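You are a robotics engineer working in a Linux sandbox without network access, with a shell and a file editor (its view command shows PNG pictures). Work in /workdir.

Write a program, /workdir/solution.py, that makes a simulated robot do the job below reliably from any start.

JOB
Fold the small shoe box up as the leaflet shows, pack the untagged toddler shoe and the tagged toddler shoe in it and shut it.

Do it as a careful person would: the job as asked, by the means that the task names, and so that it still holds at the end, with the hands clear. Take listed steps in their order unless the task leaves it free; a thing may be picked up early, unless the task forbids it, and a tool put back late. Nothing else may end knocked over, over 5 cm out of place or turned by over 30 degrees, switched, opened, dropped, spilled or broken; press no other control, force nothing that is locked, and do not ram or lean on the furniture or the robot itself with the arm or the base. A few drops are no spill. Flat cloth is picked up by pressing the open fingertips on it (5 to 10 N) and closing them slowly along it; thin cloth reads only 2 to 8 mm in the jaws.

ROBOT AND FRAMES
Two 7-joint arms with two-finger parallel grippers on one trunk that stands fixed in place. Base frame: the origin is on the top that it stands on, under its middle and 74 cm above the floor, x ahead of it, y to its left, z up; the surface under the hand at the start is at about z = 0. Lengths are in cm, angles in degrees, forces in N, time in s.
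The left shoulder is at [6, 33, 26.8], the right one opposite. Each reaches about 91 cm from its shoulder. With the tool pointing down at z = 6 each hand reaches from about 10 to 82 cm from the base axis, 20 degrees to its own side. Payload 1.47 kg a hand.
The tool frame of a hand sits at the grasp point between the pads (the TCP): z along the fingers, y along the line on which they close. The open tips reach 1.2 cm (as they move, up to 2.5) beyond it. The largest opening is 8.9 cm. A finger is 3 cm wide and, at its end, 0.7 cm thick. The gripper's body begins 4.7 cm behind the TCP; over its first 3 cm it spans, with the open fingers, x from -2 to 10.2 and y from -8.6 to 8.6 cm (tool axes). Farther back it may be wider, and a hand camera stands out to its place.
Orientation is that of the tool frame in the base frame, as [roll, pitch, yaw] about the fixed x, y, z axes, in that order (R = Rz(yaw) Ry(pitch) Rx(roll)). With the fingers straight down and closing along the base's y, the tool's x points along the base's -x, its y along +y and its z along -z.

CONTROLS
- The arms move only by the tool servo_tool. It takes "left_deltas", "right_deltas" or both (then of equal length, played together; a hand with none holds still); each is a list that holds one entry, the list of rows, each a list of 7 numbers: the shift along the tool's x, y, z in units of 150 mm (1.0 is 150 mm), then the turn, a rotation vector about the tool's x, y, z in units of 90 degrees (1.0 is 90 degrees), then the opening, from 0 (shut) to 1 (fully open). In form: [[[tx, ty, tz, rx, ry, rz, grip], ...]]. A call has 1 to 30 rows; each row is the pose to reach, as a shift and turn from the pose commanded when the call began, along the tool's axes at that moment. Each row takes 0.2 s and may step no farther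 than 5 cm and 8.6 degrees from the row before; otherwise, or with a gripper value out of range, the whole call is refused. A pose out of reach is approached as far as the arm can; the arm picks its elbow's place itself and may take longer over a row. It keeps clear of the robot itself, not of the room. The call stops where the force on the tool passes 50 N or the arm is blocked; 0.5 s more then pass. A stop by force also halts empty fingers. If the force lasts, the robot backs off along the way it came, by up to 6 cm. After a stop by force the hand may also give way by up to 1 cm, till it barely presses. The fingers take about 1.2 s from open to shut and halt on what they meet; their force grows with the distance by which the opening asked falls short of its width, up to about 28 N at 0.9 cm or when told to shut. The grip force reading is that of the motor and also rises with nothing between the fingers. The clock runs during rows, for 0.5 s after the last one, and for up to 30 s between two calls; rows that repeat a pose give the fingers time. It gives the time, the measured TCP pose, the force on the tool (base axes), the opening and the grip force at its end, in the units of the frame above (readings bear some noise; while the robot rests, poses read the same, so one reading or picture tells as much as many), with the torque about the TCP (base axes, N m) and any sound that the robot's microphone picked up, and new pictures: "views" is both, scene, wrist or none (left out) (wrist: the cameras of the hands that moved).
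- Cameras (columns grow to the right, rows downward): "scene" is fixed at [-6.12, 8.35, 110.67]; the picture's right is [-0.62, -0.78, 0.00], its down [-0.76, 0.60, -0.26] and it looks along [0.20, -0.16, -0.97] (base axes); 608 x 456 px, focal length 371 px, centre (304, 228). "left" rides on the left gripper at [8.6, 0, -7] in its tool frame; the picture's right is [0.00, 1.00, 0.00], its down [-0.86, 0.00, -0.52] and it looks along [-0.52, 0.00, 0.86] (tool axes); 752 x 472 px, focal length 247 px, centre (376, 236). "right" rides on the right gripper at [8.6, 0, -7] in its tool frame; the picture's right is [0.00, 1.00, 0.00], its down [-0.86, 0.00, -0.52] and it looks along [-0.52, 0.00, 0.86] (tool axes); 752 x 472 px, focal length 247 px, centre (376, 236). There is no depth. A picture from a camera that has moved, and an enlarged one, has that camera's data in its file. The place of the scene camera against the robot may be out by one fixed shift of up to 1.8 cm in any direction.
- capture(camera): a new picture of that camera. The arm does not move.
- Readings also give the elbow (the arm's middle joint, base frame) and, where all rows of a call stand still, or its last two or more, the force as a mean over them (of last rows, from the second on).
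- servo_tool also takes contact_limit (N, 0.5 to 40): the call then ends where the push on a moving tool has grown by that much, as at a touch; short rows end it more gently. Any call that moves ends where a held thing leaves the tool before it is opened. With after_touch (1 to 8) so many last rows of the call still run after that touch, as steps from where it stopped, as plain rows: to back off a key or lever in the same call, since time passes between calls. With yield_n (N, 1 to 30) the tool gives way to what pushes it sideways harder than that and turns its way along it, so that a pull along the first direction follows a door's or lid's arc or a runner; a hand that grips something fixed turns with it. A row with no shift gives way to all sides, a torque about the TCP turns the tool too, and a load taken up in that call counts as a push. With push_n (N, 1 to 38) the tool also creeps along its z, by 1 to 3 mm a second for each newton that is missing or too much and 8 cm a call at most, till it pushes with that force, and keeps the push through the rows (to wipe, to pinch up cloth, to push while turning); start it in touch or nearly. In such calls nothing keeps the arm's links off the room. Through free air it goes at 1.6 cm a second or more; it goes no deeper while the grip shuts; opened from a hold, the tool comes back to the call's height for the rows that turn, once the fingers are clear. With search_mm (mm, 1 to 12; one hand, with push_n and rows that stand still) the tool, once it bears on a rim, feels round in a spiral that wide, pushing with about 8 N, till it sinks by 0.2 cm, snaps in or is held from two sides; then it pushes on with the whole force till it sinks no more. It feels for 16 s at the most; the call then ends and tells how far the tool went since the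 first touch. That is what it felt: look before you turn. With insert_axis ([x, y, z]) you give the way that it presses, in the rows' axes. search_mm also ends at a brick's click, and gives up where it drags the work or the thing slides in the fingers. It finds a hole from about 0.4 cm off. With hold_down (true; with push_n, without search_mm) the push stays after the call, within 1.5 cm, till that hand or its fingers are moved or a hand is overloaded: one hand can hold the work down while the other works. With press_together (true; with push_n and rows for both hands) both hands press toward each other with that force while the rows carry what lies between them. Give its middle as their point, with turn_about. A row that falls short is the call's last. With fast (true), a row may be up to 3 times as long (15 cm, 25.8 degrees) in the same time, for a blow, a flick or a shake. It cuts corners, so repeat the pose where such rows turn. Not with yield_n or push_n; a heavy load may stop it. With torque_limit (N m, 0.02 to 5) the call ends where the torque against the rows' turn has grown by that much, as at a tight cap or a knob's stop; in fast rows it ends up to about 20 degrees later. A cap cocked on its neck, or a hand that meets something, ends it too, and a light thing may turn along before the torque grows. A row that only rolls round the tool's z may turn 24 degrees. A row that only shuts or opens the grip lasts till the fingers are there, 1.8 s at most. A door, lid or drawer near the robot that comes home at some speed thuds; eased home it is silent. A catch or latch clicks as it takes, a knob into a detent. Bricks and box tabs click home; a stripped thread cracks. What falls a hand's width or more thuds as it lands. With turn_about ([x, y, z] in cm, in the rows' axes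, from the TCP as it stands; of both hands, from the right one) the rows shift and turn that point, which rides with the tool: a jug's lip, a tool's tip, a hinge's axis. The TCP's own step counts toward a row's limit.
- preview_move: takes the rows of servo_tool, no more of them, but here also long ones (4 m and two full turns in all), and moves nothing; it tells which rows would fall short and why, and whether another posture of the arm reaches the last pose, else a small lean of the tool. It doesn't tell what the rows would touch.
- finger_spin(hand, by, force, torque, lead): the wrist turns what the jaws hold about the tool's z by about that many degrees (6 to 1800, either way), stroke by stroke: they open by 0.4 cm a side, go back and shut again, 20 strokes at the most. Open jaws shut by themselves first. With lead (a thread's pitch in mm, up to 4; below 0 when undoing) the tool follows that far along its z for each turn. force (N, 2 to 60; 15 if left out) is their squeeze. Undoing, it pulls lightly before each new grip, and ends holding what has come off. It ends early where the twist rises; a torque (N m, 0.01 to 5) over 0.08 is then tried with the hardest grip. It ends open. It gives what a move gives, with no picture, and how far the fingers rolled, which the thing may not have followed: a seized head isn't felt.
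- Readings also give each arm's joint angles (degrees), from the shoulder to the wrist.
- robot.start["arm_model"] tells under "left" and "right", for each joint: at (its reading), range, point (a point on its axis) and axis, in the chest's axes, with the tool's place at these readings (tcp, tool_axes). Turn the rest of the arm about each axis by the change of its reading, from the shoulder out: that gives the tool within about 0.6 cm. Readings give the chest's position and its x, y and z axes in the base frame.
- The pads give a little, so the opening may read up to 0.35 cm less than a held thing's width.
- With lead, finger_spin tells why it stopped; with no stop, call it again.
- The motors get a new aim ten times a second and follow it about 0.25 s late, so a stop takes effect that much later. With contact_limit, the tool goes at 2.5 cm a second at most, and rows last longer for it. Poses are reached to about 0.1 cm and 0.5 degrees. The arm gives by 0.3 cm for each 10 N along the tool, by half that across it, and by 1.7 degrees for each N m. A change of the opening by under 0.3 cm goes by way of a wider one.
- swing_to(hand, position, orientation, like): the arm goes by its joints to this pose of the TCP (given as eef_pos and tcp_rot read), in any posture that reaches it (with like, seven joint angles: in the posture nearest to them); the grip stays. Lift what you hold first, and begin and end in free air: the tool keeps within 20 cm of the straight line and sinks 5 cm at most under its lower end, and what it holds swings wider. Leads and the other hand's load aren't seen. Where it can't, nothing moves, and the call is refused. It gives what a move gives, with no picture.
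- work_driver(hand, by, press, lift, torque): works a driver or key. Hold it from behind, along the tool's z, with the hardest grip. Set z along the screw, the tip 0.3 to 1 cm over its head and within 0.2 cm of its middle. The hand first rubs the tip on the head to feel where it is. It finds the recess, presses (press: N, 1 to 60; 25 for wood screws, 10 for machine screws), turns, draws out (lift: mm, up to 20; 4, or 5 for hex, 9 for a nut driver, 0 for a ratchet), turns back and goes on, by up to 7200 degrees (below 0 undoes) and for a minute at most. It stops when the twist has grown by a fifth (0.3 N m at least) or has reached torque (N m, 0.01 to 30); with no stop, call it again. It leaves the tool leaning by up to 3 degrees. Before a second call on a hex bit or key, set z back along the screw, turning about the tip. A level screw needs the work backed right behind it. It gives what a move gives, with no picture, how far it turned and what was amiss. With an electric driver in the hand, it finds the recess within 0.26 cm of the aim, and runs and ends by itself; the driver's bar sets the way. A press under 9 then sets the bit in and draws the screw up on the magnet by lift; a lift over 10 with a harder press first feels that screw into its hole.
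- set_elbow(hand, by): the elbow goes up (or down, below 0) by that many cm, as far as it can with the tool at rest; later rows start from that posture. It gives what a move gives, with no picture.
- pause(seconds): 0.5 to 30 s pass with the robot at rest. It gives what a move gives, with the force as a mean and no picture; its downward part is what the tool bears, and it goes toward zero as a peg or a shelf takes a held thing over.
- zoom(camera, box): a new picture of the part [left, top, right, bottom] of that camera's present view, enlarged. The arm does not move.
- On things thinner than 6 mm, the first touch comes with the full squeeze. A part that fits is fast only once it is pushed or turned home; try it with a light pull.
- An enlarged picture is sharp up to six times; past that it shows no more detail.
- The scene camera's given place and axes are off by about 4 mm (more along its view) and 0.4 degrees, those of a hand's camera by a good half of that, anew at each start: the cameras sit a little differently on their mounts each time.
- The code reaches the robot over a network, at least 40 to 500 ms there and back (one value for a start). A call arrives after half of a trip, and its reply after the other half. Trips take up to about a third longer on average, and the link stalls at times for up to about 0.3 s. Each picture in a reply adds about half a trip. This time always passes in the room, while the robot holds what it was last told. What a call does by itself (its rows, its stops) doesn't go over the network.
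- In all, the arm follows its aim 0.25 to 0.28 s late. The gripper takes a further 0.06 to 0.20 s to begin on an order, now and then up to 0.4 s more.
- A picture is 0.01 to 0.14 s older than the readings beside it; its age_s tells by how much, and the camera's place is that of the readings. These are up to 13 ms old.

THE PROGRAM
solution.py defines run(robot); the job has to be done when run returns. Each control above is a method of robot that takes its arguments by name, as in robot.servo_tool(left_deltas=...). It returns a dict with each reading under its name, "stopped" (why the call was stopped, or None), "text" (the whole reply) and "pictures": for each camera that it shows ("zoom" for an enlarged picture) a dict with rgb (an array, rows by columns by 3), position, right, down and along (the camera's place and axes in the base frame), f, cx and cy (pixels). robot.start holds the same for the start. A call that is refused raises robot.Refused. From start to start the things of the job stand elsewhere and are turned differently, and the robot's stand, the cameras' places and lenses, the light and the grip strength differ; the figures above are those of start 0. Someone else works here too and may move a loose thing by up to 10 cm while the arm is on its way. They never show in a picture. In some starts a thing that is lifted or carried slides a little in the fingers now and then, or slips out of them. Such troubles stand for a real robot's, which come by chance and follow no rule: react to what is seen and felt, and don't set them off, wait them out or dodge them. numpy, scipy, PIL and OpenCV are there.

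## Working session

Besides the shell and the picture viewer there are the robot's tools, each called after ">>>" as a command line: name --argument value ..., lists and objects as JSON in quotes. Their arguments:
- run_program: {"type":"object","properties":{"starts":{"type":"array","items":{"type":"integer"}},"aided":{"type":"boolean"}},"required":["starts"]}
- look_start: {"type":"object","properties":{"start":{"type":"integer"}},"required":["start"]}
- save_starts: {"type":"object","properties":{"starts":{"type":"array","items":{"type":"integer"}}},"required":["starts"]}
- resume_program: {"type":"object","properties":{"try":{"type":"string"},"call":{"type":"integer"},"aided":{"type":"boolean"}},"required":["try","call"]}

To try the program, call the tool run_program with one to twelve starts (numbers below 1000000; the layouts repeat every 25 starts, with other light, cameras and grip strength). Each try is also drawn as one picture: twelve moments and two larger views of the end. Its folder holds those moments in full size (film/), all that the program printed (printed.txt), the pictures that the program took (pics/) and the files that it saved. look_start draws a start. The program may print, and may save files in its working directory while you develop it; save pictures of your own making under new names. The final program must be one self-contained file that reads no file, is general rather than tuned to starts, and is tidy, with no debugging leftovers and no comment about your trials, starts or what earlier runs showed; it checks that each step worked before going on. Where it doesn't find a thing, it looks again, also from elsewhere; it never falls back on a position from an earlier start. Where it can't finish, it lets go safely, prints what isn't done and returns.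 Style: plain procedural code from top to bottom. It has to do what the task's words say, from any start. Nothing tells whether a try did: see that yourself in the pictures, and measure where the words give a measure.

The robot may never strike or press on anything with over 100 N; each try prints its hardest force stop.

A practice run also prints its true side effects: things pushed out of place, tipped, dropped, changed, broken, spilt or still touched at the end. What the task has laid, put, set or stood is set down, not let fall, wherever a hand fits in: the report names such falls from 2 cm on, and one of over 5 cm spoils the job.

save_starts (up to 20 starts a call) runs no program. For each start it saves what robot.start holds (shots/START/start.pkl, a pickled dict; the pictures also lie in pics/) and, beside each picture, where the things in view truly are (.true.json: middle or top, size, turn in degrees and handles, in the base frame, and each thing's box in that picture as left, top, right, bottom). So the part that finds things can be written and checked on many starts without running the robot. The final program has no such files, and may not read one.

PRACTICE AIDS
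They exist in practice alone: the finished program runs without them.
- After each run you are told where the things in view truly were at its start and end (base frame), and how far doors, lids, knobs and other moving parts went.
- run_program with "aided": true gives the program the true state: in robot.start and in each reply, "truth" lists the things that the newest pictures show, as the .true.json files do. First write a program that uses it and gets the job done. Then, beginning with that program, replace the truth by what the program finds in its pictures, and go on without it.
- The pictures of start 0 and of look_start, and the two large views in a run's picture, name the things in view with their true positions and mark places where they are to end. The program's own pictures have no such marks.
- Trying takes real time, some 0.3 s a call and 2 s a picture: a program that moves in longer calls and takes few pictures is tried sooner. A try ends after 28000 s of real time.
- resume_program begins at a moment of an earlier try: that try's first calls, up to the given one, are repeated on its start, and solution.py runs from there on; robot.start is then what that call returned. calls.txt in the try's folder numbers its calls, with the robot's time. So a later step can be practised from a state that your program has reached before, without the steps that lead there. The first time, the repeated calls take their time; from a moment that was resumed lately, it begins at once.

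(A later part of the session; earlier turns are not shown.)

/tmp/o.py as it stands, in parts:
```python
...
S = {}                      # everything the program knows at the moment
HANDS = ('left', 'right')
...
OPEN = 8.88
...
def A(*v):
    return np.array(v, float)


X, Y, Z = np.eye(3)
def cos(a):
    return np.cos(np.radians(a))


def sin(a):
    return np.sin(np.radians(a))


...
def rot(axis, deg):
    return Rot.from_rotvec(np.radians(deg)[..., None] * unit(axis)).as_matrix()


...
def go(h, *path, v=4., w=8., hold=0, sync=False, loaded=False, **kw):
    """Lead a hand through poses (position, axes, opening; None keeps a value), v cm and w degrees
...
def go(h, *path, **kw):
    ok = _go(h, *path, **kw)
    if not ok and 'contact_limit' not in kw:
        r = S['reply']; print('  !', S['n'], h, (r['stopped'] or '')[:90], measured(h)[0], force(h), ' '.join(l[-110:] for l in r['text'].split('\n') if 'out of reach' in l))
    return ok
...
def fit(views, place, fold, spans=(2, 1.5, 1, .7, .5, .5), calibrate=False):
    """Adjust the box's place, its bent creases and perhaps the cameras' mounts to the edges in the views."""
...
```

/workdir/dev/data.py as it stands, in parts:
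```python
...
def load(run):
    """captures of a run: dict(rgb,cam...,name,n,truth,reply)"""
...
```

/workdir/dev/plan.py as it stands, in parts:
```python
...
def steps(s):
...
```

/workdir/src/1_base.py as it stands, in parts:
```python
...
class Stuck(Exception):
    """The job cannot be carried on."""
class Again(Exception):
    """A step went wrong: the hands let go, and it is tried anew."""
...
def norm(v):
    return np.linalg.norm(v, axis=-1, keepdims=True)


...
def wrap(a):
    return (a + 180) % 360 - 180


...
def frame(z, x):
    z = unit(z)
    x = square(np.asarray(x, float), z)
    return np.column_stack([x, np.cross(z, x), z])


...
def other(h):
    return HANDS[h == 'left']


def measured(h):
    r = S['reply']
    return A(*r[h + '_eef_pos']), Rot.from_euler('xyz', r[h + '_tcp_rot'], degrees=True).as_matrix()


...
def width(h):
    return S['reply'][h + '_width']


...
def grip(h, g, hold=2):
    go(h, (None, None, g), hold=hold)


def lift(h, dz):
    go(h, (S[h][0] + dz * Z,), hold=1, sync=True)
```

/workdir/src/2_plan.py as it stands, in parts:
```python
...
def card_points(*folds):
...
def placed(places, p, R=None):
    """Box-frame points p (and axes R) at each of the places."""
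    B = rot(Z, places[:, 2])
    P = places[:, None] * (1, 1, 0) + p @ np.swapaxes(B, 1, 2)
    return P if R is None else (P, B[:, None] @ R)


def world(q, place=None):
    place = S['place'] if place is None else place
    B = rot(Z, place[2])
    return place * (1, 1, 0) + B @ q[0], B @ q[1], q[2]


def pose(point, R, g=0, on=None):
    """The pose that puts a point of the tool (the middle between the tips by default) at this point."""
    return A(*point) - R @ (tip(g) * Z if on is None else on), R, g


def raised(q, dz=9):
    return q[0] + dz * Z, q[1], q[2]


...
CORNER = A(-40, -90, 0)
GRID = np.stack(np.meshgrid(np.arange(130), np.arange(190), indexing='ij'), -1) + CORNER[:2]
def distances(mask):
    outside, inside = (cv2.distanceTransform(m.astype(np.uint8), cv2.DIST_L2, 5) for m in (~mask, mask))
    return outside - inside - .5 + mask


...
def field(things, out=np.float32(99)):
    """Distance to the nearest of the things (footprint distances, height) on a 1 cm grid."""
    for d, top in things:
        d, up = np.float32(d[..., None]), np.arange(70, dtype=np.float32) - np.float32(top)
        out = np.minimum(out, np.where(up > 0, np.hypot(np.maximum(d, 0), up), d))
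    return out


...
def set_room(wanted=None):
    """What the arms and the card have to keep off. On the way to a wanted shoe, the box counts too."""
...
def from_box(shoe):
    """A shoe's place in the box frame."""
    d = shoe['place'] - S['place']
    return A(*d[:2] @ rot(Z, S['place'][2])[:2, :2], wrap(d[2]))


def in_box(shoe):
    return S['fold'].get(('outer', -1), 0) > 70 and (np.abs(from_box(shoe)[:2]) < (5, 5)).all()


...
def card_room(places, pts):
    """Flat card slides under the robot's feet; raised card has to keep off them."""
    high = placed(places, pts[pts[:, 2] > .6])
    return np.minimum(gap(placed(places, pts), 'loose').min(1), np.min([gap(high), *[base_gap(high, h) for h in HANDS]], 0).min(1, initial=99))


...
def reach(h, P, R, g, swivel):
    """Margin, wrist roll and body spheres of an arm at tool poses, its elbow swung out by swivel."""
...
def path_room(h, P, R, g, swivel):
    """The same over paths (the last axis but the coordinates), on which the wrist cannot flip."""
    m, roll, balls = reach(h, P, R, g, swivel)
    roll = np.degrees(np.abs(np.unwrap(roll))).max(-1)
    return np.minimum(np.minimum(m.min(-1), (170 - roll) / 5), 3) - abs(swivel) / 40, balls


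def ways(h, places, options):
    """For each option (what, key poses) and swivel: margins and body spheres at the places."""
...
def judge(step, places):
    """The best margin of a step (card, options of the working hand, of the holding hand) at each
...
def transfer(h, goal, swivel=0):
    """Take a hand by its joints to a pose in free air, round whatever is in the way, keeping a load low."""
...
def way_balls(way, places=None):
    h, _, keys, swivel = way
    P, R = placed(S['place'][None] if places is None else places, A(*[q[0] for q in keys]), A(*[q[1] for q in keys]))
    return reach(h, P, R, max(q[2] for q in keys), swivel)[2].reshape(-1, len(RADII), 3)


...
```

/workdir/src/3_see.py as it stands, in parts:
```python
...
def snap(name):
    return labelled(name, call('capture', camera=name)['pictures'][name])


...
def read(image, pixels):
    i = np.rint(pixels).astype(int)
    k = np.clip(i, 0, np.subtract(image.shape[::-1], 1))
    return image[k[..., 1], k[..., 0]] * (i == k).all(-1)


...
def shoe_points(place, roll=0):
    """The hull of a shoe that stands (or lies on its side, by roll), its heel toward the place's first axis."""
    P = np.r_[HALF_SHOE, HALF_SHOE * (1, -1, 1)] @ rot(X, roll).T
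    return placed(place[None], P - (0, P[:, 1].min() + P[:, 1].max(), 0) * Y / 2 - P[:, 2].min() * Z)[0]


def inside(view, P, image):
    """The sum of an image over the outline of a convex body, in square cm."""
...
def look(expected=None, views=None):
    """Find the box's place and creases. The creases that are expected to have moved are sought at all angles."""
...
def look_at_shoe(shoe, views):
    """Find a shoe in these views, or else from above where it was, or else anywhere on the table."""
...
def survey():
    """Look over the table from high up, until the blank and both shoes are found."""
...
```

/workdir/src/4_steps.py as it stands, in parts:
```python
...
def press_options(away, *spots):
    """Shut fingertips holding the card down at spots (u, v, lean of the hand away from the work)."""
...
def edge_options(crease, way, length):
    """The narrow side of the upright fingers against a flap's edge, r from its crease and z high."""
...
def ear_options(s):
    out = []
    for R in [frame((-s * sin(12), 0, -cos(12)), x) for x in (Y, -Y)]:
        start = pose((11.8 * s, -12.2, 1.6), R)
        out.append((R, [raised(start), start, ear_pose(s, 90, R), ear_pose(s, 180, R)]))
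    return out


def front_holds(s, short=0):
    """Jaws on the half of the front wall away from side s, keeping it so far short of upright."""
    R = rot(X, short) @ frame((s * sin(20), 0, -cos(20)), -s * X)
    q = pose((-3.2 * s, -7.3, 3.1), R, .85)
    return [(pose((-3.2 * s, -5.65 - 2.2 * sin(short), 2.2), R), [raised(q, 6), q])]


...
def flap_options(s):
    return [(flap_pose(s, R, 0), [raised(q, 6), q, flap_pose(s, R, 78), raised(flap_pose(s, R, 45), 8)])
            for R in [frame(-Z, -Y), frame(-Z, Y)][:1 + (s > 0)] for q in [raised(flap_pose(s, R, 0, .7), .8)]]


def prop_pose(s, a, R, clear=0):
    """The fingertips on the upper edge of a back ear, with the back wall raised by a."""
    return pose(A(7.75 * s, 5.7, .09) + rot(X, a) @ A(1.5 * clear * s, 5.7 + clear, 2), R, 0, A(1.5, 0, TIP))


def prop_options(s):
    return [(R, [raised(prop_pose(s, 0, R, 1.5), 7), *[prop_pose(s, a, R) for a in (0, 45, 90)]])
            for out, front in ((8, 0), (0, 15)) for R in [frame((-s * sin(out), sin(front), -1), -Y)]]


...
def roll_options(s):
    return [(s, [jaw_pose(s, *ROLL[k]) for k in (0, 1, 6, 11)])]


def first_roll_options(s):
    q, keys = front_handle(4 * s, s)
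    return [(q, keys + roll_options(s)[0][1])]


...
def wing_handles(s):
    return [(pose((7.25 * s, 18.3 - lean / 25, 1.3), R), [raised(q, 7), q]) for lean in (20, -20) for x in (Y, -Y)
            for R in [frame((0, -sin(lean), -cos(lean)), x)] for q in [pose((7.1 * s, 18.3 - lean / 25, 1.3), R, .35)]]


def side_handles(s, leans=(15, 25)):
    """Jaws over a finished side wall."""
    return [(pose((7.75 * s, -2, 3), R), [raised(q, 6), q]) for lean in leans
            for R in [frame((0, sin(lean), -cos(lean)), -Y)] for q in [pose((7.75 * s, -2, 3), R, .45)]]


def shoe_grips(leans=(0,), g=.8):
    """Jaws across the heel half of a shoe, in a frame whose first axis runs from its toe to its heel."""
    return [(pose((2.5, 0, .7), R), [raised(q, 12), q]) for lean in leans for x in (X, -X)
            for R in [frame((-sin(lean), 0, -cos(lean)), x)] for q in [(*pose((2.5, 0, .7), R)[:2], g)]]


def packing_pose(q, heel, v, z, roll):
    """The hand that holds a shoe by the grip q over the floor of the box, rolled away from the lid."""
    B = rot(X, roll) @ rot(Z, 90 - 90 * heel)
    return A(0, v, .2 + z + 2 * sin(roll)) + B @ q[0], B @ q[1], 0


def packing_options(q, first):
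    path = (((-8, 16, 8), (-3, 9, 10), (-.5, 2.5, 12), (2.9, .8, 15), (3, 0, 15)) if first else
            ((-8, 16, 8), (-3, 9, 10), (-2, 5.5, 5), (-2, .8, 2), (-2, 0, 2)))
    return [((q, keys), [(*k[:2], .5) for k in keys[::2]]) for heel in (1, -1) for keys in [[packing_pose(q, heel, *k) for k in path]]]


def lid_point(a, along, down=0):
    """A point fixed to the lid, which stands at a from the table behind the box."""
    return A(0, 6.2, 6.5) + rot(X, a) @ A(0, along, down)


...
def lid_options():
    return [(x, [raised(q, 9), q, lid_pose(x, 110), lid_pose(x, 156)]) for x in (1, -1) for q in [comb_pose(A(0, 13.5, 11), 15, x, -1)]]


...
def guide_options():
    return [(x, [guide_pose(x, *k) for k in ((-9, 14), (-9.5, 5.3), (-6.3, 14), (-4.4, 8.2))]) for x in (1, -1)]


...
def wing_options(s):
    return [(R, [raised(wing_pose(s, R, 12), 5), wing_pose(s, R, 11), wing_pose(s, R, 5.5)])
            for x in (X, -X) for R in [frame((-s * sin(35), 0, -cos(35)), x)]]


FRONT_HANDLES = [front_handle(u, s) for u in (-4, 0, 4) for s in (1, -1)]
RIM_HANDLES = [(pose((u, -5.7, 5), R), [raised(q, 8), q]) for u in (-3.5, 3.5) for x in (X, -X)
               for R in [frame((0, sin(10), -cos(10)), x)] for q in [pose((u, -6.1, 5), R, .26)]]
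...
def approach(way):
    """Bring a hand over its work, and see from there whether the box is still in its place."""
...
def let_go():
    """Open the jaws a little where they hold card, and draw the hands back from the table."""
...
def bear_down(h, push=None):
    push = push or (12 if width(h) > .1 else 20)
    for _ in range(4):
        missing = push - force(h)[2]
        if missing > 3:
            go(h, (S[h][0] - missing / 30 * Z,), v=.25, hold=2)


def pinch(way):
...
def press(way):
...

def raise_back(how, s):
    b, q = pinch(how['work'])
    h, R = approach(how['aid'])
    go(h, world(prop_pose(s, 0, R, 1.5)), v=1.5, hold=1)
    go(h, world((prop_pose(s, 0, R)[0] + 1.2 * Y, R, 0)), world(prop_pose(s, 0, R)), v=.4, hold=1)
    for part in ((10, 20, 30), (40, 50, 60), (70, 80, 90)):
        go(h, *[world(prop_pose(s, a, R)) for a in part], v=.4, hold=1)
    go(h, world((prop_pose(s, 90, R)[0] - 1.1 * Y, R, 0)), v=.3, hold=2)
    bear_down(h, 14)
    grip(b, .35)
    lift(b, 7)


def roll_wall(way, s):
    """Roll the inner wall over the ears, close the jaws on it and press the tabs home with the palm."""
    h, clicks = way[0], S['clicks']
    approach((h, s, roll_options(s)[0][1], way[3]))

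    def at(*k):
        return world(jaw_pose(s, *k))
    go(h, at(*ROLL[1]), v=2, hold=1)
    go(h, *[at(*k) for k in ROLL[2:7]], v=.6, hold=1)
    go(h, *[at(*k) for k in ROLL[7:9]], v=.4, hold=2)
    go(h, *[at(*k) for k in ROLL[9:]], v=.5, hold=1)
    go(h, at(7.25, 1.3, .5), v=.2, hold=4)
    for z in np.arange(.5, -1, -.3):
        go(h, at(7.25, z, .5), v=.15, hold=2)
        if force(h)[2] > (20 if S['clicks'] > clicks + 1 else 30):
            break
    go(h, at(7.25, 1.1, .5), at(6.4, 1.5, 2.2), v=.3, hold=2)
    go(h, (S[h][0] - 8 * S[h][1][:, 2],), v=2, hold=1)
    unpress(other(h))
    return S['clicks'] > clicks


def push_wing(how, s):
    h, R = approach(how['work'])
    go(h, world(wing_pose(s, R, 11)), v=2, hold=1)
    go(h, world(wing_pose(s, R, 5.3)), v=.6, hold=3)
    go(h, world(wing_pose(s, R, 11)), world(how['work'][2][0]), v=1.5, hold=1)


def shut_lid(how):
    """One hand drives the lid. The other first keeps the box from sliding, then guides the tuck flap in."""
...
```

```bash
cd /workdir/src; python3 - <<'E'
def cut(s,x,y,new): i=s.index(x); j=s.index(y,i) if y else len(s); return s[:i]+new+s[j:]
c=open('4_steps.py').read()
c=cut(c,'def shoe_grips(','def packing_pose(','''def shoe_grips(shoe, leans=(0,)):
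    """Jaws across the heel half of a shoe, in a frame whose first axis runs from its toe to its heel."""
    return [(q, [(*raised(q, 12)[:2], g), (*q[:2], g)]) for lean in leans for x in (X, -X) for g in [.62 if in_box(shoe) else .8]
            for q in [pose((2.5, 0, 1.8 if shoe['roll'] else 3.1), frame((-sin(lean), 0, -cos(lean)), x), .38)]]


''')
c=cut(c,'def packing_options(','def lid_point(','''def packing_options(q, rear):
    path = (((-8, 16, 8), (-3, 9, 10), (-.5, 2.5, 12), (2.9, .8, 15), (3, 0, 15)) if rear else
            ((-8, 16, 8), (-3, 9, 10), (-2, 5.5, 5), (-2, .8, 2), (-2, 0, 2)))
    return [((heel, path[-1][0], keys), [(*k[:2], .5) for k in keys[::2]])
            for heel in (1, -1) for keys in [[packing_pose(q, heel, *k) for k in path]]]


''')
c=c.replace("FRONT_HANDLES = [","""FLAT_HANDLES = [(q, [raised(q), q]) for spot in ((0, 17), (0, 9), (11, 0), (-11, 0), (0, -8.5), (0, 25)) for x in (X, Y, -X, -Y)
                for q in [pose((*spot, .17), frame(-Z, x))]]
FRONT_HANDLES = [""")
c=cut(c,'def raise_back(','def roll_wall(','''def raise_back(how, s):
    """Stand the back wall up by its ear on side s, and hold the box down there."""
    b, q = pinch(how['work'])
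    h, R = approach(how['aid'])
    angles = np.linspace(max(S['fold'].get('back', 0) - 5, 0), 90, 10)
    start = prop_pose(s, angles[0], R)
    go(h, world(raised(prop_pose(s, angles[0], R, 1.5), 7)), world(prop_pose(s, angles[0], R, 1.5)), v=1.5, hold=1)
    go(h, world((start[0] + 1.2 * rot(X, angles[0]) @ Y, R, 0)), world(start), v=.4, hold=1)
    for part in np.split(angles[1:], 3):
        go(h, *[world(prop_pose(s, a, R)) for a in part], v=.4, hold=1)
    go(h, world((prop_pose(s, 90, R)[0] - 1.1 * Y, R, 0)), v=.3, hold=2)
    bear_down(h, 14)
    grip(b, .35)
    lift(b, 7)
    S['fold'].update(back=90, lid=-23)


''')
c=c.replace('''def roll_wall(way, s):
    """Roll the inner wall over the ears, close the jaws on it and press the tabs home with the palm."""
    h, clicks = way[0], S['clicks']
    approach((h, s, roll_options(s)[0][1], way[3]))
''','''def roll_wall(how, s):
    """Roll the inner wall over the ears, close the jaws on it and press the tabs home with the palm."""
    if s > 0:
        raise_back(how, -s)
    else:
        press(how['aid'])
    h, clicks = how['work'][0], S['clicks']
    approach((h, s, roll_options(s)[0][1], how['work'][3]))
''').replace("    return S['clicks'] > clicks\n","")
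open('4_steps.py','w').write(c)
b=open('2_plan.py').read()
b=b.replace("    return S['fold'].get(('outer', -1), 0) > 70 and (np.abs(from_box(shoe)[:2]) < (5, 5)).all()","    return 'lane' in shoe or (S['fold'].get(('outer', -1), 0) > 70 and (np.abs(from_box(shoe)[:2]) < 5).all())")
open('2_plan.py','w').write(b)
E
cat > 5_main.py <<'E'


# ---------------------------------------------------------------- making room

def legs(start, ends, n=12):
    """Straight ways from one place to others."""
    d = np.c_[ends[:, :2] - start[:2], wrap(ends[:, 2] - start[2])]
    return start + d[:, None] * np.linspace(0, 1, n)[:, None]


def drag_room(options, pts, start, ends):
    """Margin of moving a thing with these points from start to each of the ends, and the way of the hand for it."""
    path = legs(start, ends)
    room = A(*[card_room(leg, pts) for leg in path])
    limit = room.min(1) - min(room[0, 0] - 1, 0)
    best, how = np.full(len(ends), -99.), np.empty(len(ends), object)
    for q, keys in options:
        for h in HANDS:
            for swivel in (0, -30, 30):
                first = path_room(h, *placed(start[None], A(keys[0][0], q[0]), A(keys[0][1], q[1])), keys[0][2], swivel)[0]
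                k = np.flatnonzero(np.minimum(limit, first) > np.maximum(best + .3, -2))
                P, R = placed(path[k].reshape(-1, 3), q[0][None], q[1][None])
                m = path_room(h, P.reshape(-1, 12, 3), R.reshape(-1, 12, 3, 3), keys[0][2], swivel)[0]
                m = np.minimum(np.minimum(limit[k], first), m)
                up = m > best[k] + .3
                best[k[up]], how[k[up]] = m[up], dict(work=(h, q, keys, swivel))
    return best, how


def drag(way, end):
    """Move the box by a pinched wall or, while it is flat, under a pressing finger."""
    path = legs(S['place'], end[None])[0]
    park(other(way[0]), way_balls(way, path[::3]))
    if way[2][0][2]:
        h, q = pinch(way)
        go(h, *[world(q, place) for place in path], v=1.5, w=4, hold=1)
        grip(h, min(.35, way[2][1][2]))
        S['place'] = end
    else:
        h, q = approach(way)
        go(h, world(raised(q, .3)), v=2, hold=1, sync=True)
        go(h, (None,), hold=5, push_n=7)
        q = raised(q, S[h][0][2] - q[0][2]) if abs(S[h][0][2] - q[0][2]) < 1 else q
        go(h, *[world(q, place) for place in path], v=1, w=3, push_n=7)
        S['place'] = path[0] + (path[-1] - path[0]) * (.8, .8, .6)
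    lift(h, 9)
    look()


def free_places(pts, n):
    """Up to n places at which the card has room, some of them near its present one."""
    places = np.r_[S['place'] + RANDOM.normal(0, (5, 5, 25), (600, 3)), RANDOM.uniform((12, -25, -180), (52, 50, 180), (24000, 3))]
    return places[np.concatenate([card_room(part, pts[::2]) for part in np.split(places, 20)]) > 0][:n]


def good_places(step):
    """The places with the most room for a step, and their margins."""
    places = np.r_[S['place'][None], free_places(step[0], 1500)]
    m = judge(step, places)[0]
    for _ in range(2):
        more = (places[np.argsort(-m)[:60], None] + RANDOM.normal(0, (1.5, 1.5, 8), (4, 3))).reshape(-1, 3)
        places, m = np.r_[places, more], np.r_[m, judge(step, more)[0]]
    k = np.argsort(-np.minimum(m, 2) + RANDOM.uniform(0, .8, len(m)))[:250]
    k = k[m[k] >= min(0, m.max() - .4)]
    return places[k], np.minimum(m[k], 2)


def route(steps, handles):
    """A drag toward where the first of the steps can be done, and as many after it as may be. Gives the
    margin to be had there, the way of the hand and the end of the drag."""
    places, m = good_places(steps[0])
    later, going, pts = 0, m, card_points(S['fold'])
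    for step in steps[1:]:
        going = np.clip(judge(step, places)[0], 0, np.maximum(going, 0))
        later = later + going / 4
    room, drags = drag_room(handles, pts, S['place'], places)
    effort = np.abs(np.diff(legs(S['place'], places, 2), axis=1))[:, 0] @ (.01, .01, .002) * (3 if handles is FLAT_HANDLES else 1)
    k = np.argmax(np.minimum(m, room + .5) + later * (room > 0) - effort)
    best = min(m[k], room[k] + .5), drags[k], places[k]
    if best[0] < min(.7, m.max() - .3):
        stops = free_places(pts, 400)
        first, drags = drag_room(handles, pts, S['place'], stops)
        k = np.argsort(-first)[:np.clip((first > .5).sum(), 20, 120)]
        stops, first, drags = stops[k], first[k], drags[k]
        for k in np.argsort(-m - later)[:70:7]:
            both = np.minimum(np.minimum(first, drag_room(handles, pts, places[k], stops)[0]) + .5, m[k])
            j = np.argmax(both)
            if both[j] > best[0] + .2:
                best = both[j], drags[j], stops[j]
    return best


def arrange(steps):
    """The ways of the two hands for the first of the steps, after moving the box if there is no room."""
    handles = RIM_HANDLES if any(map(in_box, S['shoes'])) else FRONT_HANDLES if S['fold'].get('front', 0) > 55 else FLAT_HANDLES
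    for drags in range(9, -1, -1):
        m, how = judge(steps[0], S['place'][None])
        if m[0] > .5 or not drags:
            break
        margin, way, end = route(steps, handles)
        if margin < max(m[0] + .5, -1):
            break
        drag(way['work'], end)
    if m[0] < -1.5:
        raise Again('no room to work on the box')
    for way in filter(None, how[0].values()):
        park(other(way[0]), way_balls(way))
    return how[0]


# ---------------------------------------------------------------- the shoes

def take(way, shoe):
    h, q, keys, swivel = way
    place = shoe['place']
    park(other(h), way_balls(way, place[None]))
    transfer(h, world(keys[0], place), swivel)
    go(h, world(keys[0], place), hold=1, sync=True)
    look_at_shoe(shoe, [snap(h)])
    set_room(shoe)
    if norm(S[h][0] - world(keys[0], shoe['place'])[0]) > 2.5 or abs(wrap(shoe['place'][2] - place[2])) > 20:
        raise Again('the shoe has been moved')
    go(h, world(keys[0], shoe['place']), world((*raised(q, 5)[:2], None), shoe['place']), v=2)
    go(h, world(keys[1], shoe['place']), v=1, hold=1, contact_limit=10)
    grip(h, .42, 0)
    grip(h, 0, 3)
    if not 2.2 < width(h) < 5.6:
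        raise Again('the jaws missed the shoe')
    S['load'] = h


def set_down(h, *path, gap=2.5):
    """Lower a shoe along a path until it stands, let it go and draw back."""
    if not go(h, *path, v=.6, hold=1, contact_limit=7, feel=True) and width(h) > 1.5:
        short = S[h][0][2] - path[-1][0][2]
        if short > 2.4:
            raise Again('something lies under the shoe')
        if norm(S[h][0] - path[-1][0] - short * Z) > .5:
            go(h, raised(S[h], .5), raised(path[-1], short + .5), raised(path[-1], short + .1), v=.6, hold=1)
    if width(h) < 1.5:
        raise Again('the shoe slipped')
    S['load'] = None
    grip(h, (width(h) + gap) / OPEN, 3)
    go(h, (S[h][0] - 4 * S[h][1][:, 2],), v=1)


def move_aside(shoe):
    """Stand a shoe where it is out of the way and can be taken with the hand upright. True if it stands so."""
    set_room(shoe)
    pts = shoe_points(np.zeros(3), shoe['roll']) + 1.5 * Z
    spots = RANDOM.uniform((5, -70, -180), (58, 75, 180), (4000, 3))
    flat = placed(S['place'][None], card_points(S['fold']))[0, :, :2]
    i = np.int32(spots[:, :2] - CORNER[:2])
    keep = (distances(S['table'])[i[:, 0], i[:, 1]] < -7) & (card_room(spots, pts) > 3) & (norm(spots[:, None, :2] - flat).min((1, 2)) > 9)
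    spots = np.r_[shoe['place'][None], spots[keep]]
    handy = np.max([m for h in HANDS for m, _, _ in ways(h, spots, shoe_grips(shoe))], 0)
    worth = 5 * np.minimum(handy, 1) + np.minimum(norm(spots[:, :2] - S['centre'])[:, 0], 36) / 3 * (not S['fold'].get('front'))
    k = np.argsort(-worth + norm(spots[:, :2] - spots[0, :2])[:, 0] / 30)[:300]
    room, how = drag_room(shoe_grips(shoe, (0, 18, -18, 33, -33, 45, -45)), pts, spots[0], spots[k])
    score = worth[k] + 8 * np.minimum(room - .5, 0) - np.abs(np.diff(legs(spots[0], spots[k], 2), axis=1))[:, 0] @ (.02, .02, .003)
    if score.max() < worth[0] + .7 or room[np.argmax(score)] < -1:
        set_room()
        return True
    way, end = how[np.argmax(score)]['work'], spots[k[np.argmax(score)]]
    h, q = way[0], (*way[1][:2], 0)
    park(other(h), way_balls(way, legs(spots[0], end[None], 4)[0]))
    take(way, shoe)
    for place in legs(shoe['place'], end[None], 3)[0]:
        shoe['place'] = place
        go(h, *[world(raised(q, 1.5), p) for p in legs(S.get('from', place), place[None], 6)[0]], v=2, w=6)
        S['from'] = place
    del S['from']
    set_down(h, world(raised(q, -.1), end))
    go(h, world((*way[2][0][:2], None), end), v=2, hold=1, sync=True)
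    look_at_shoe(shoe, [snap(h)])
    return False


def picks(shoe):
    """For each hand the ways in which it can take a shoe upright, the roomiest first."""
    set_room(shoe)
    found = sorted(((m[0], way) for h in HANDS for m, _, way in ways(h, shoe['place'][None], shoe_grips(shoe))), key=lambda f: -f[0])
    set_room()
    return {h: [way for m, way in found if way[0] == h and m > max(min(.5, found[0][0] - .3), -1.5)] for h in HANDS}


def packing_step(shoe, rear):
    return card_points(S['fold']), {h: packing_options(found[0][1], rear) if found else [] for h, found in picks(shoe).items()}, []


def wrist_roll(way, place):
    return reach(way[0], *world(way[2][0], place), way[3])[1]


def pack(shoe):
    """Set a shoe into the free half of the box. True once it lies there."""
    lanes = [s['lane'] for s in S['shoes'] if 'lane' in s]
    if in_box(shoe):
        _, v, yaw = from_box(shoe)
        if abs(sin(yaw)) < .3 and (abs(v - lanes[0]) > 3.8 if lanes else abs(v) > 1.8):
            shoe['lane'] = v
            return True
    elif not move_aside(shoe):
        return False
    rear = not lanes or lanes[0] < 0
    later = [packing_step(s, False) for s in S['shoes'] if s is not shoe and 'lane' not in s]
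    how = arrange([packing_step(shoe, rear), *later, closing_step()])['work']
    h, best = how[0], (-np.inf, None, None)
    for pick in picks(shoe)[h]:
        for m, _, way in ways(h, S['place'][None], packing_options(pick[1], rear)):
            best = max(best, (min(m[0], 1.5) - abs(wrist_roll(pick, shoe['place']) - wrist_roll(way, S['place'])) / 4, pick, way), key=lambda b: b[0])
    _, pick, way = best
    if not pick:
        raise Again('the shoe is out of reach')
    (heel, lane, path), source = way[1], world((*pick[2][0][:2], 0), shoe['place'])
    park(other(h), np.r_[way_balls(pick, shoe['place'][None]), way_balls(way)])
    take(pick, shoe)
    stand = S[h]
    try:
        lift(h, 12)
        transfer(h, world(path[0]), way[3])
        go(h, world(path[0]), hold=1, sync=True)
        f = fit([snap(h)], S['place'], S['fold'])
        if f['wrong'] > max(25, .6 * f['right']) or norm((f['place'] - S['place']) * (1, 1, .2)) > 1.5:
            raise Again('the box has been moved')
        go(h, world(path[1]), v=1.5)
        set_down(h, *map(world, path[2:]), gap=.7)
    except Again:
        shoe['near'] = S[h][0][:2]
        if width(h) > 1.5:
            lift(h, max(18 - S[h][0][2], 0))
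            transfer(h, source, pick[3])
            go(h, raised(stand, 3), v=2)
            set_down(h, stand)
        raise
    go(h, world((*path[1][:2], None)), world((*path[0][:2], None)), v=2, hold=1, sync=True)
    views = [snap(h)]
    look(views=views)
    shoe['place'] = A(*placed(S['place'][None], lane * Y[None])[0, 0, :2], S['place'][2] + 90 - 90 * heel)
    if inside(views[0], shoe_points(shoe['place']), views[0]['blue']) < 6:
        raise Again('the shoe does not show in the box')
    shoe['lane'] = lane
    return True


# ---------------------------------------------------------------- the job

def folding_stages():
    """The creases in their order: name, the least angle that will do, the angles to be expected afterward,
    the room that the step needs (card, working hand, holding hand), and the move with its arguments."""
    F = {'front': 84}
    stages = [('front', 68, F, (card_points(F, {'front': 150}), edge_options((-3, -5.7), (0, -1), 6.3), press_options((0, 1), (-3, 16, 15))),
               fold_over, ((0, -1), 6.3, 154))]
    for s in (1, -1):
        stages.append((('front ear', s), 70, {('front ear', s): 90}, (card_points(F), ear_options(s), front_holds(s, 5)), sweep_ear, (s,)))
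    for s in (1, -1):
        holds = press_options((-s, 0), (-13 * s, 4, 0), (-5 * s, 8.3, 22), (-13 * s, 4, 15))
        stages.append((('back ear', s), 72, {('back ear', s): 92}, (card_points(F), edge_options((7.8 * s, 8.3), (s, 0), 5.4), holds),
                       fold_over, ((s, 0), 5.4, 160, 3.8)))
    G = {**F, 'tuck': 70, ('wing', 1): 90, ('wing', -1): 90}
    holds = press_options((0, -1), (0, 13.6, 25), (0, 13.6, 32))
    stages.append(('tuck', 50, {'tuck': 73}, (card_points(F, G), edge_options((0, 23.27), (0, 1), 6.1), holds), fold_over, ((0, 1), 6.1, 130)))
    for s, holds in ((1, press_options((-1, 0), (-11, 18.5, 0), (-11, 18.5, 15))), (-1, wing_handles(1))):
        stages.append((('wing', s), 78, {('wing', s): 95}, (card_points(F, G), edge_options((7.25 * s, 17.9), (s, 0), 5.7), holds),
                       fold_over, ((s, 0), 5.7, 164, 3.8)))
    for s in (1, -1):
        up, half = {('inner', s): 87}, {('outer', s): 40, ('inner', s): 43}
        shut = {('outer', s): 90, ('top', s): 90, ('inner', s): 90, 'back': 85, 'lid': -20}
        stages.append((('inner', s), 62, up, (card_points(G, {**G, **up}), edge_options((14.7 * s, -2.3), (s, 0), 6.65), front_holds(s)),
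                       fold_over, ((s, 0), 6.65, 160)))
        stages.append((('outer', s), 22, half, (card_points({**G, **up}), flap_options(s), front_holds(s)), raise_flap, (s,)))
        if s > 0:
            swept = [{**G, **half, 'back': back, 'lid': lid} for back, lid in ((0, 0), (15, 0), (45, -23), (90, -23))]
            step = card_points(*swept), first_roll_options(s), prop_options(-s)
        else:
            step = card_points({**G, **half}), roll_options(s), side_handles(-s)
        stages.append((('outer', s), 78, shut, step, roll_wall, (s,)))
        G = {**G, **shut}
    return stages


def make_fold(stages):
    name, least, expected, _, move, arguments = stages[0]
    if S['fold'].get(name, 0) < least:
        how = arrange([stage[3] for stage in stages])
        S['expected'] = expected
        move(how, *arguments)
        look(S.pop('expected'))
    return S['fold'].get(name, 0) >= least


def closing_step():
    return card_points(S['fold']), lid_options(), guide_options()


def close():
    """Turn the wings in and shut the lid. True if it stays shut."""
    for s in (1, -1):
        if S['fold']['wing', s] < 93:
            push_wing(arrange([(card_points(S['fold']), wing_options(s), []), closing_step()]), s)
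            S['fold']['wing', s] = 95
            look()
    how = arrange([closing_step()])
    S['expected'] = {'lid': 92, 'tuck': 90}
    shut_lid(how)
    look(S.pop('expected'))
    if S['fold']['back'] + S['fold']['lid'] > 170 and S['fold']['tuck'] > 75:
        return True
    S['fold'].update({('wing', s): 90 for s in (1, -1)})
    return False


def persist(what, action, *arguments):
    """Repeat an action until it has worked, with a fresh look at everything after each mishap."""
    S['doing'] = what
    for _ in range(6):
        try:
            if S.pop('mishap', None):
                let_go()
                look(S.pop('expected', None))
                if action in (move_aside, pack):
                    look_at_shoe(*arguments, [])
            if action(*arguments):
                return
        except Again as mishap:
            S['mishap'] = str(mishap)
    raise Stuck(S.get('mishap', 'it did not hold'))


def run(robot):
    S.update(robot=robot, reply=robot.start, model=robot.start['arm_model'], clicks=0, load=None, place=np.zeros(3), fold={}, shoes=[],
             mounts=np.zeros(12), doing='looking over the table')
    S['mounts known'] = np.diag([25.] * 12)
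    for h in HANDS:
        S[h] = *measured(h), min(1., width(h) / OPEN)
    try:
        survey()
        stages = folding_stages()
        S['centre'] = work_centre(stages)
        for shoe in S['shoes']:
            persist('moving a shoe aside', move_aside, shoe)
        for k, stage in enumerate(stages):
            persist('folding the crease %s' % (stage[0],), make_fold, stages[k:k + 3])
        for shoe, name in zip(S['shoes'], ('untagged', 'tagged')):
            persist('packing the %s shoe' % name, pack, shoe)
        persist('shutting the lid', close)
    except (Stuck, Again) as reason:
        let_go()
        print('Not done: the job stopped while %s (%s).' % (S['doing'], reason))
E
cat > ../dev/sim.py <<'E'

import glob,json,time,sys,pickle
np.set_printoptions(precision=1,suppress=True,linewidth=200)
def truth(n):
    T={}
    for f in glob.glob('/workdir/shots/%d/pics/*.true.json'%n):
        d=json.load(open(f)); d=d if isinstance(d,list) else [v for v in d.values() if isinstance(v,list)][0]
        for o in d: T[o['name']]=o
    return T
WALL={0:49,8:49,12:49,1:59,10:59,3:74,5:74,6:79,2:74,11:74}; FAR={3:59,5:59,6:59}
def layout(n):
    T=truth(n); wall=WALL.get(n,69); far=FAR.get(n,64); x,y=GRID.transpose(2,0,1)
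    def rect(c,yaw,size): return np.maximum.accumulate((np.abs((GRID-c[:2])@rot(Z,yaw)[:2,:2])<=A(*size)/2+.3).all(-1))
    o=T.get('box leaflet',dict(centre=[50,-40],yaw=-97))
    tall=rect(o['centre'],o['yaw'],(42,19.3)); low=rect([far-9.3,wall-17],-90,(19,14.5))|((y<wall-120)&(x>18))
    S.clear(); S.update(wall=wall,fold={},load=None,model=pickle.load(open('/workdir/shots/%d/start.pkl'%n,'rb'))['arm_model'],table=(x>2)&(x<far)&(y<wall)&(y>wall-120),
      fixed=field([(distances(low),16),(distances(tall),27),(far-1-x,200)]),
      shoes=[dict(place=A(*T[k]['centre'][:2],T[k]['yaw']-90),roll=0) for k in ('untagged toddler shoe','tagged toddler shoe')])
    b=T['small shoe box']; S['place']=A(*b['centre'][:2],b['yaw']); set_room()
def park(*a): pass
def drag(way,end):
    path=legs(S['place'],end[None])[0]; S['place']=end if way[2][0][2] else path[0]+(path[-1]-path[0])*(.8,.8,.6); print(' [%s>%s]'%(way[0][0],S['place'].round().astype(int)),end='',flush=True); S['drags']=S.get('drags',0)+1
def nm(k): return k if isinstance(k,str) else ''.join(w[0] for w in k[0].split())+'+-'[k[1]<0]
def dry(steps,name):
    try: arrange(steps)
    except Again: pass
    print(' %s:%.1f'%(name,judge(steps[0],S['place'][None])[0][0]),end='',flush=True)
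E
cat > ../dev/s1.py <<'E'
for n in map(int,sys.argv[1:]):
    layout(n); S['shoes']=[]; set_room(); st=folding_stages(); t=time.time(); print('L',n,end='')
    for k,s in enumerate(st):
        dry([x[3] for x in st[k:k+3]],nm(s[0])); S['fold'].update(s[2])
    print(' | drags',S.get('drags'),'%.0fs'%(time.time()-t))
E
cat > ../off.sh <<'E'
#!/bin/bash
cd /workdir; f=/tmp/o_$$.py; cat src/[1-5]_*.py dev/sim.py dev/$1 > $f; shift; OMP_NUM_THREADS=1 OPENBLAS_NUM_THREADS=1 python3 $f "$@"
E
chmod +x ../off.sh; cd ..; (./off.sh s1.py 10 3 > /tmp/a1 2>&1 &  ./off.sh s1.py 0 5 > /tmp/a2 2>&1; wait); cat /tmp/a1 /tmp/a2
```

```text
L 10 [l>[  27    7 -101]] front:2.2 [l>[  32   14 -124]] fe+:3.0 fe-:3.0 be+:2.9 be-:3.0 [r>[  27   20 -128]] tuck:0.7 w+:2.2 w-:1.1 [r>[  30   20 -120]] i+:2.0 o+:2.2 [r>[ 31  20 122]] o+:2.1 i-:2.2 o-:2.5 o-:0.5 | drags 5 19s
L 3 [r>[ -4  10 -97]] front:1.0 [l>[ -14   -1 -109]] fe+:3.0 fe-:3.0 be+:0.5 [l>[ -31    4 -120]] be-:3.0 tuck:0.6 w+:0.8 [l>[ -32    2 -106]] w-:1.1 i+:2.0 o+:2.0 o+:2.0 i-:3.0 o-:3.0 o-:0.5 | drags 4 13s
L 0 [l>[ 27   2 -40]] front:2.6 [l>[ 28   1 120]] fe+:2.2 fe-:2.7 be+:2.2 [r>[ 31   0 -14]] be-:2.2 tuck:0.7 w+:0.9 [l>[ 25  -4 -61]] w-:1.1 i+:1.2 o+:1.4 [l>[28  9 80]] o+:2.0 i-:3.0 o-:3.0 o-:0.5 | drags 5 20s
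L 5 [l>[ -6  10 -91]] front:2.0 [l>[-14  10 -90]] fe+:3.0 fe-:2.2 [l>[-24   9 -82]] be+:2.2 be-:2.2 [l>[-38  12 -86]] tuck:0.7 w+:3.0 w-:1.1 i+:3.0 o+:3.0 o+:3.0 i-:3.0 o-:3.0 o-:0.5 | drags 4 13s
```

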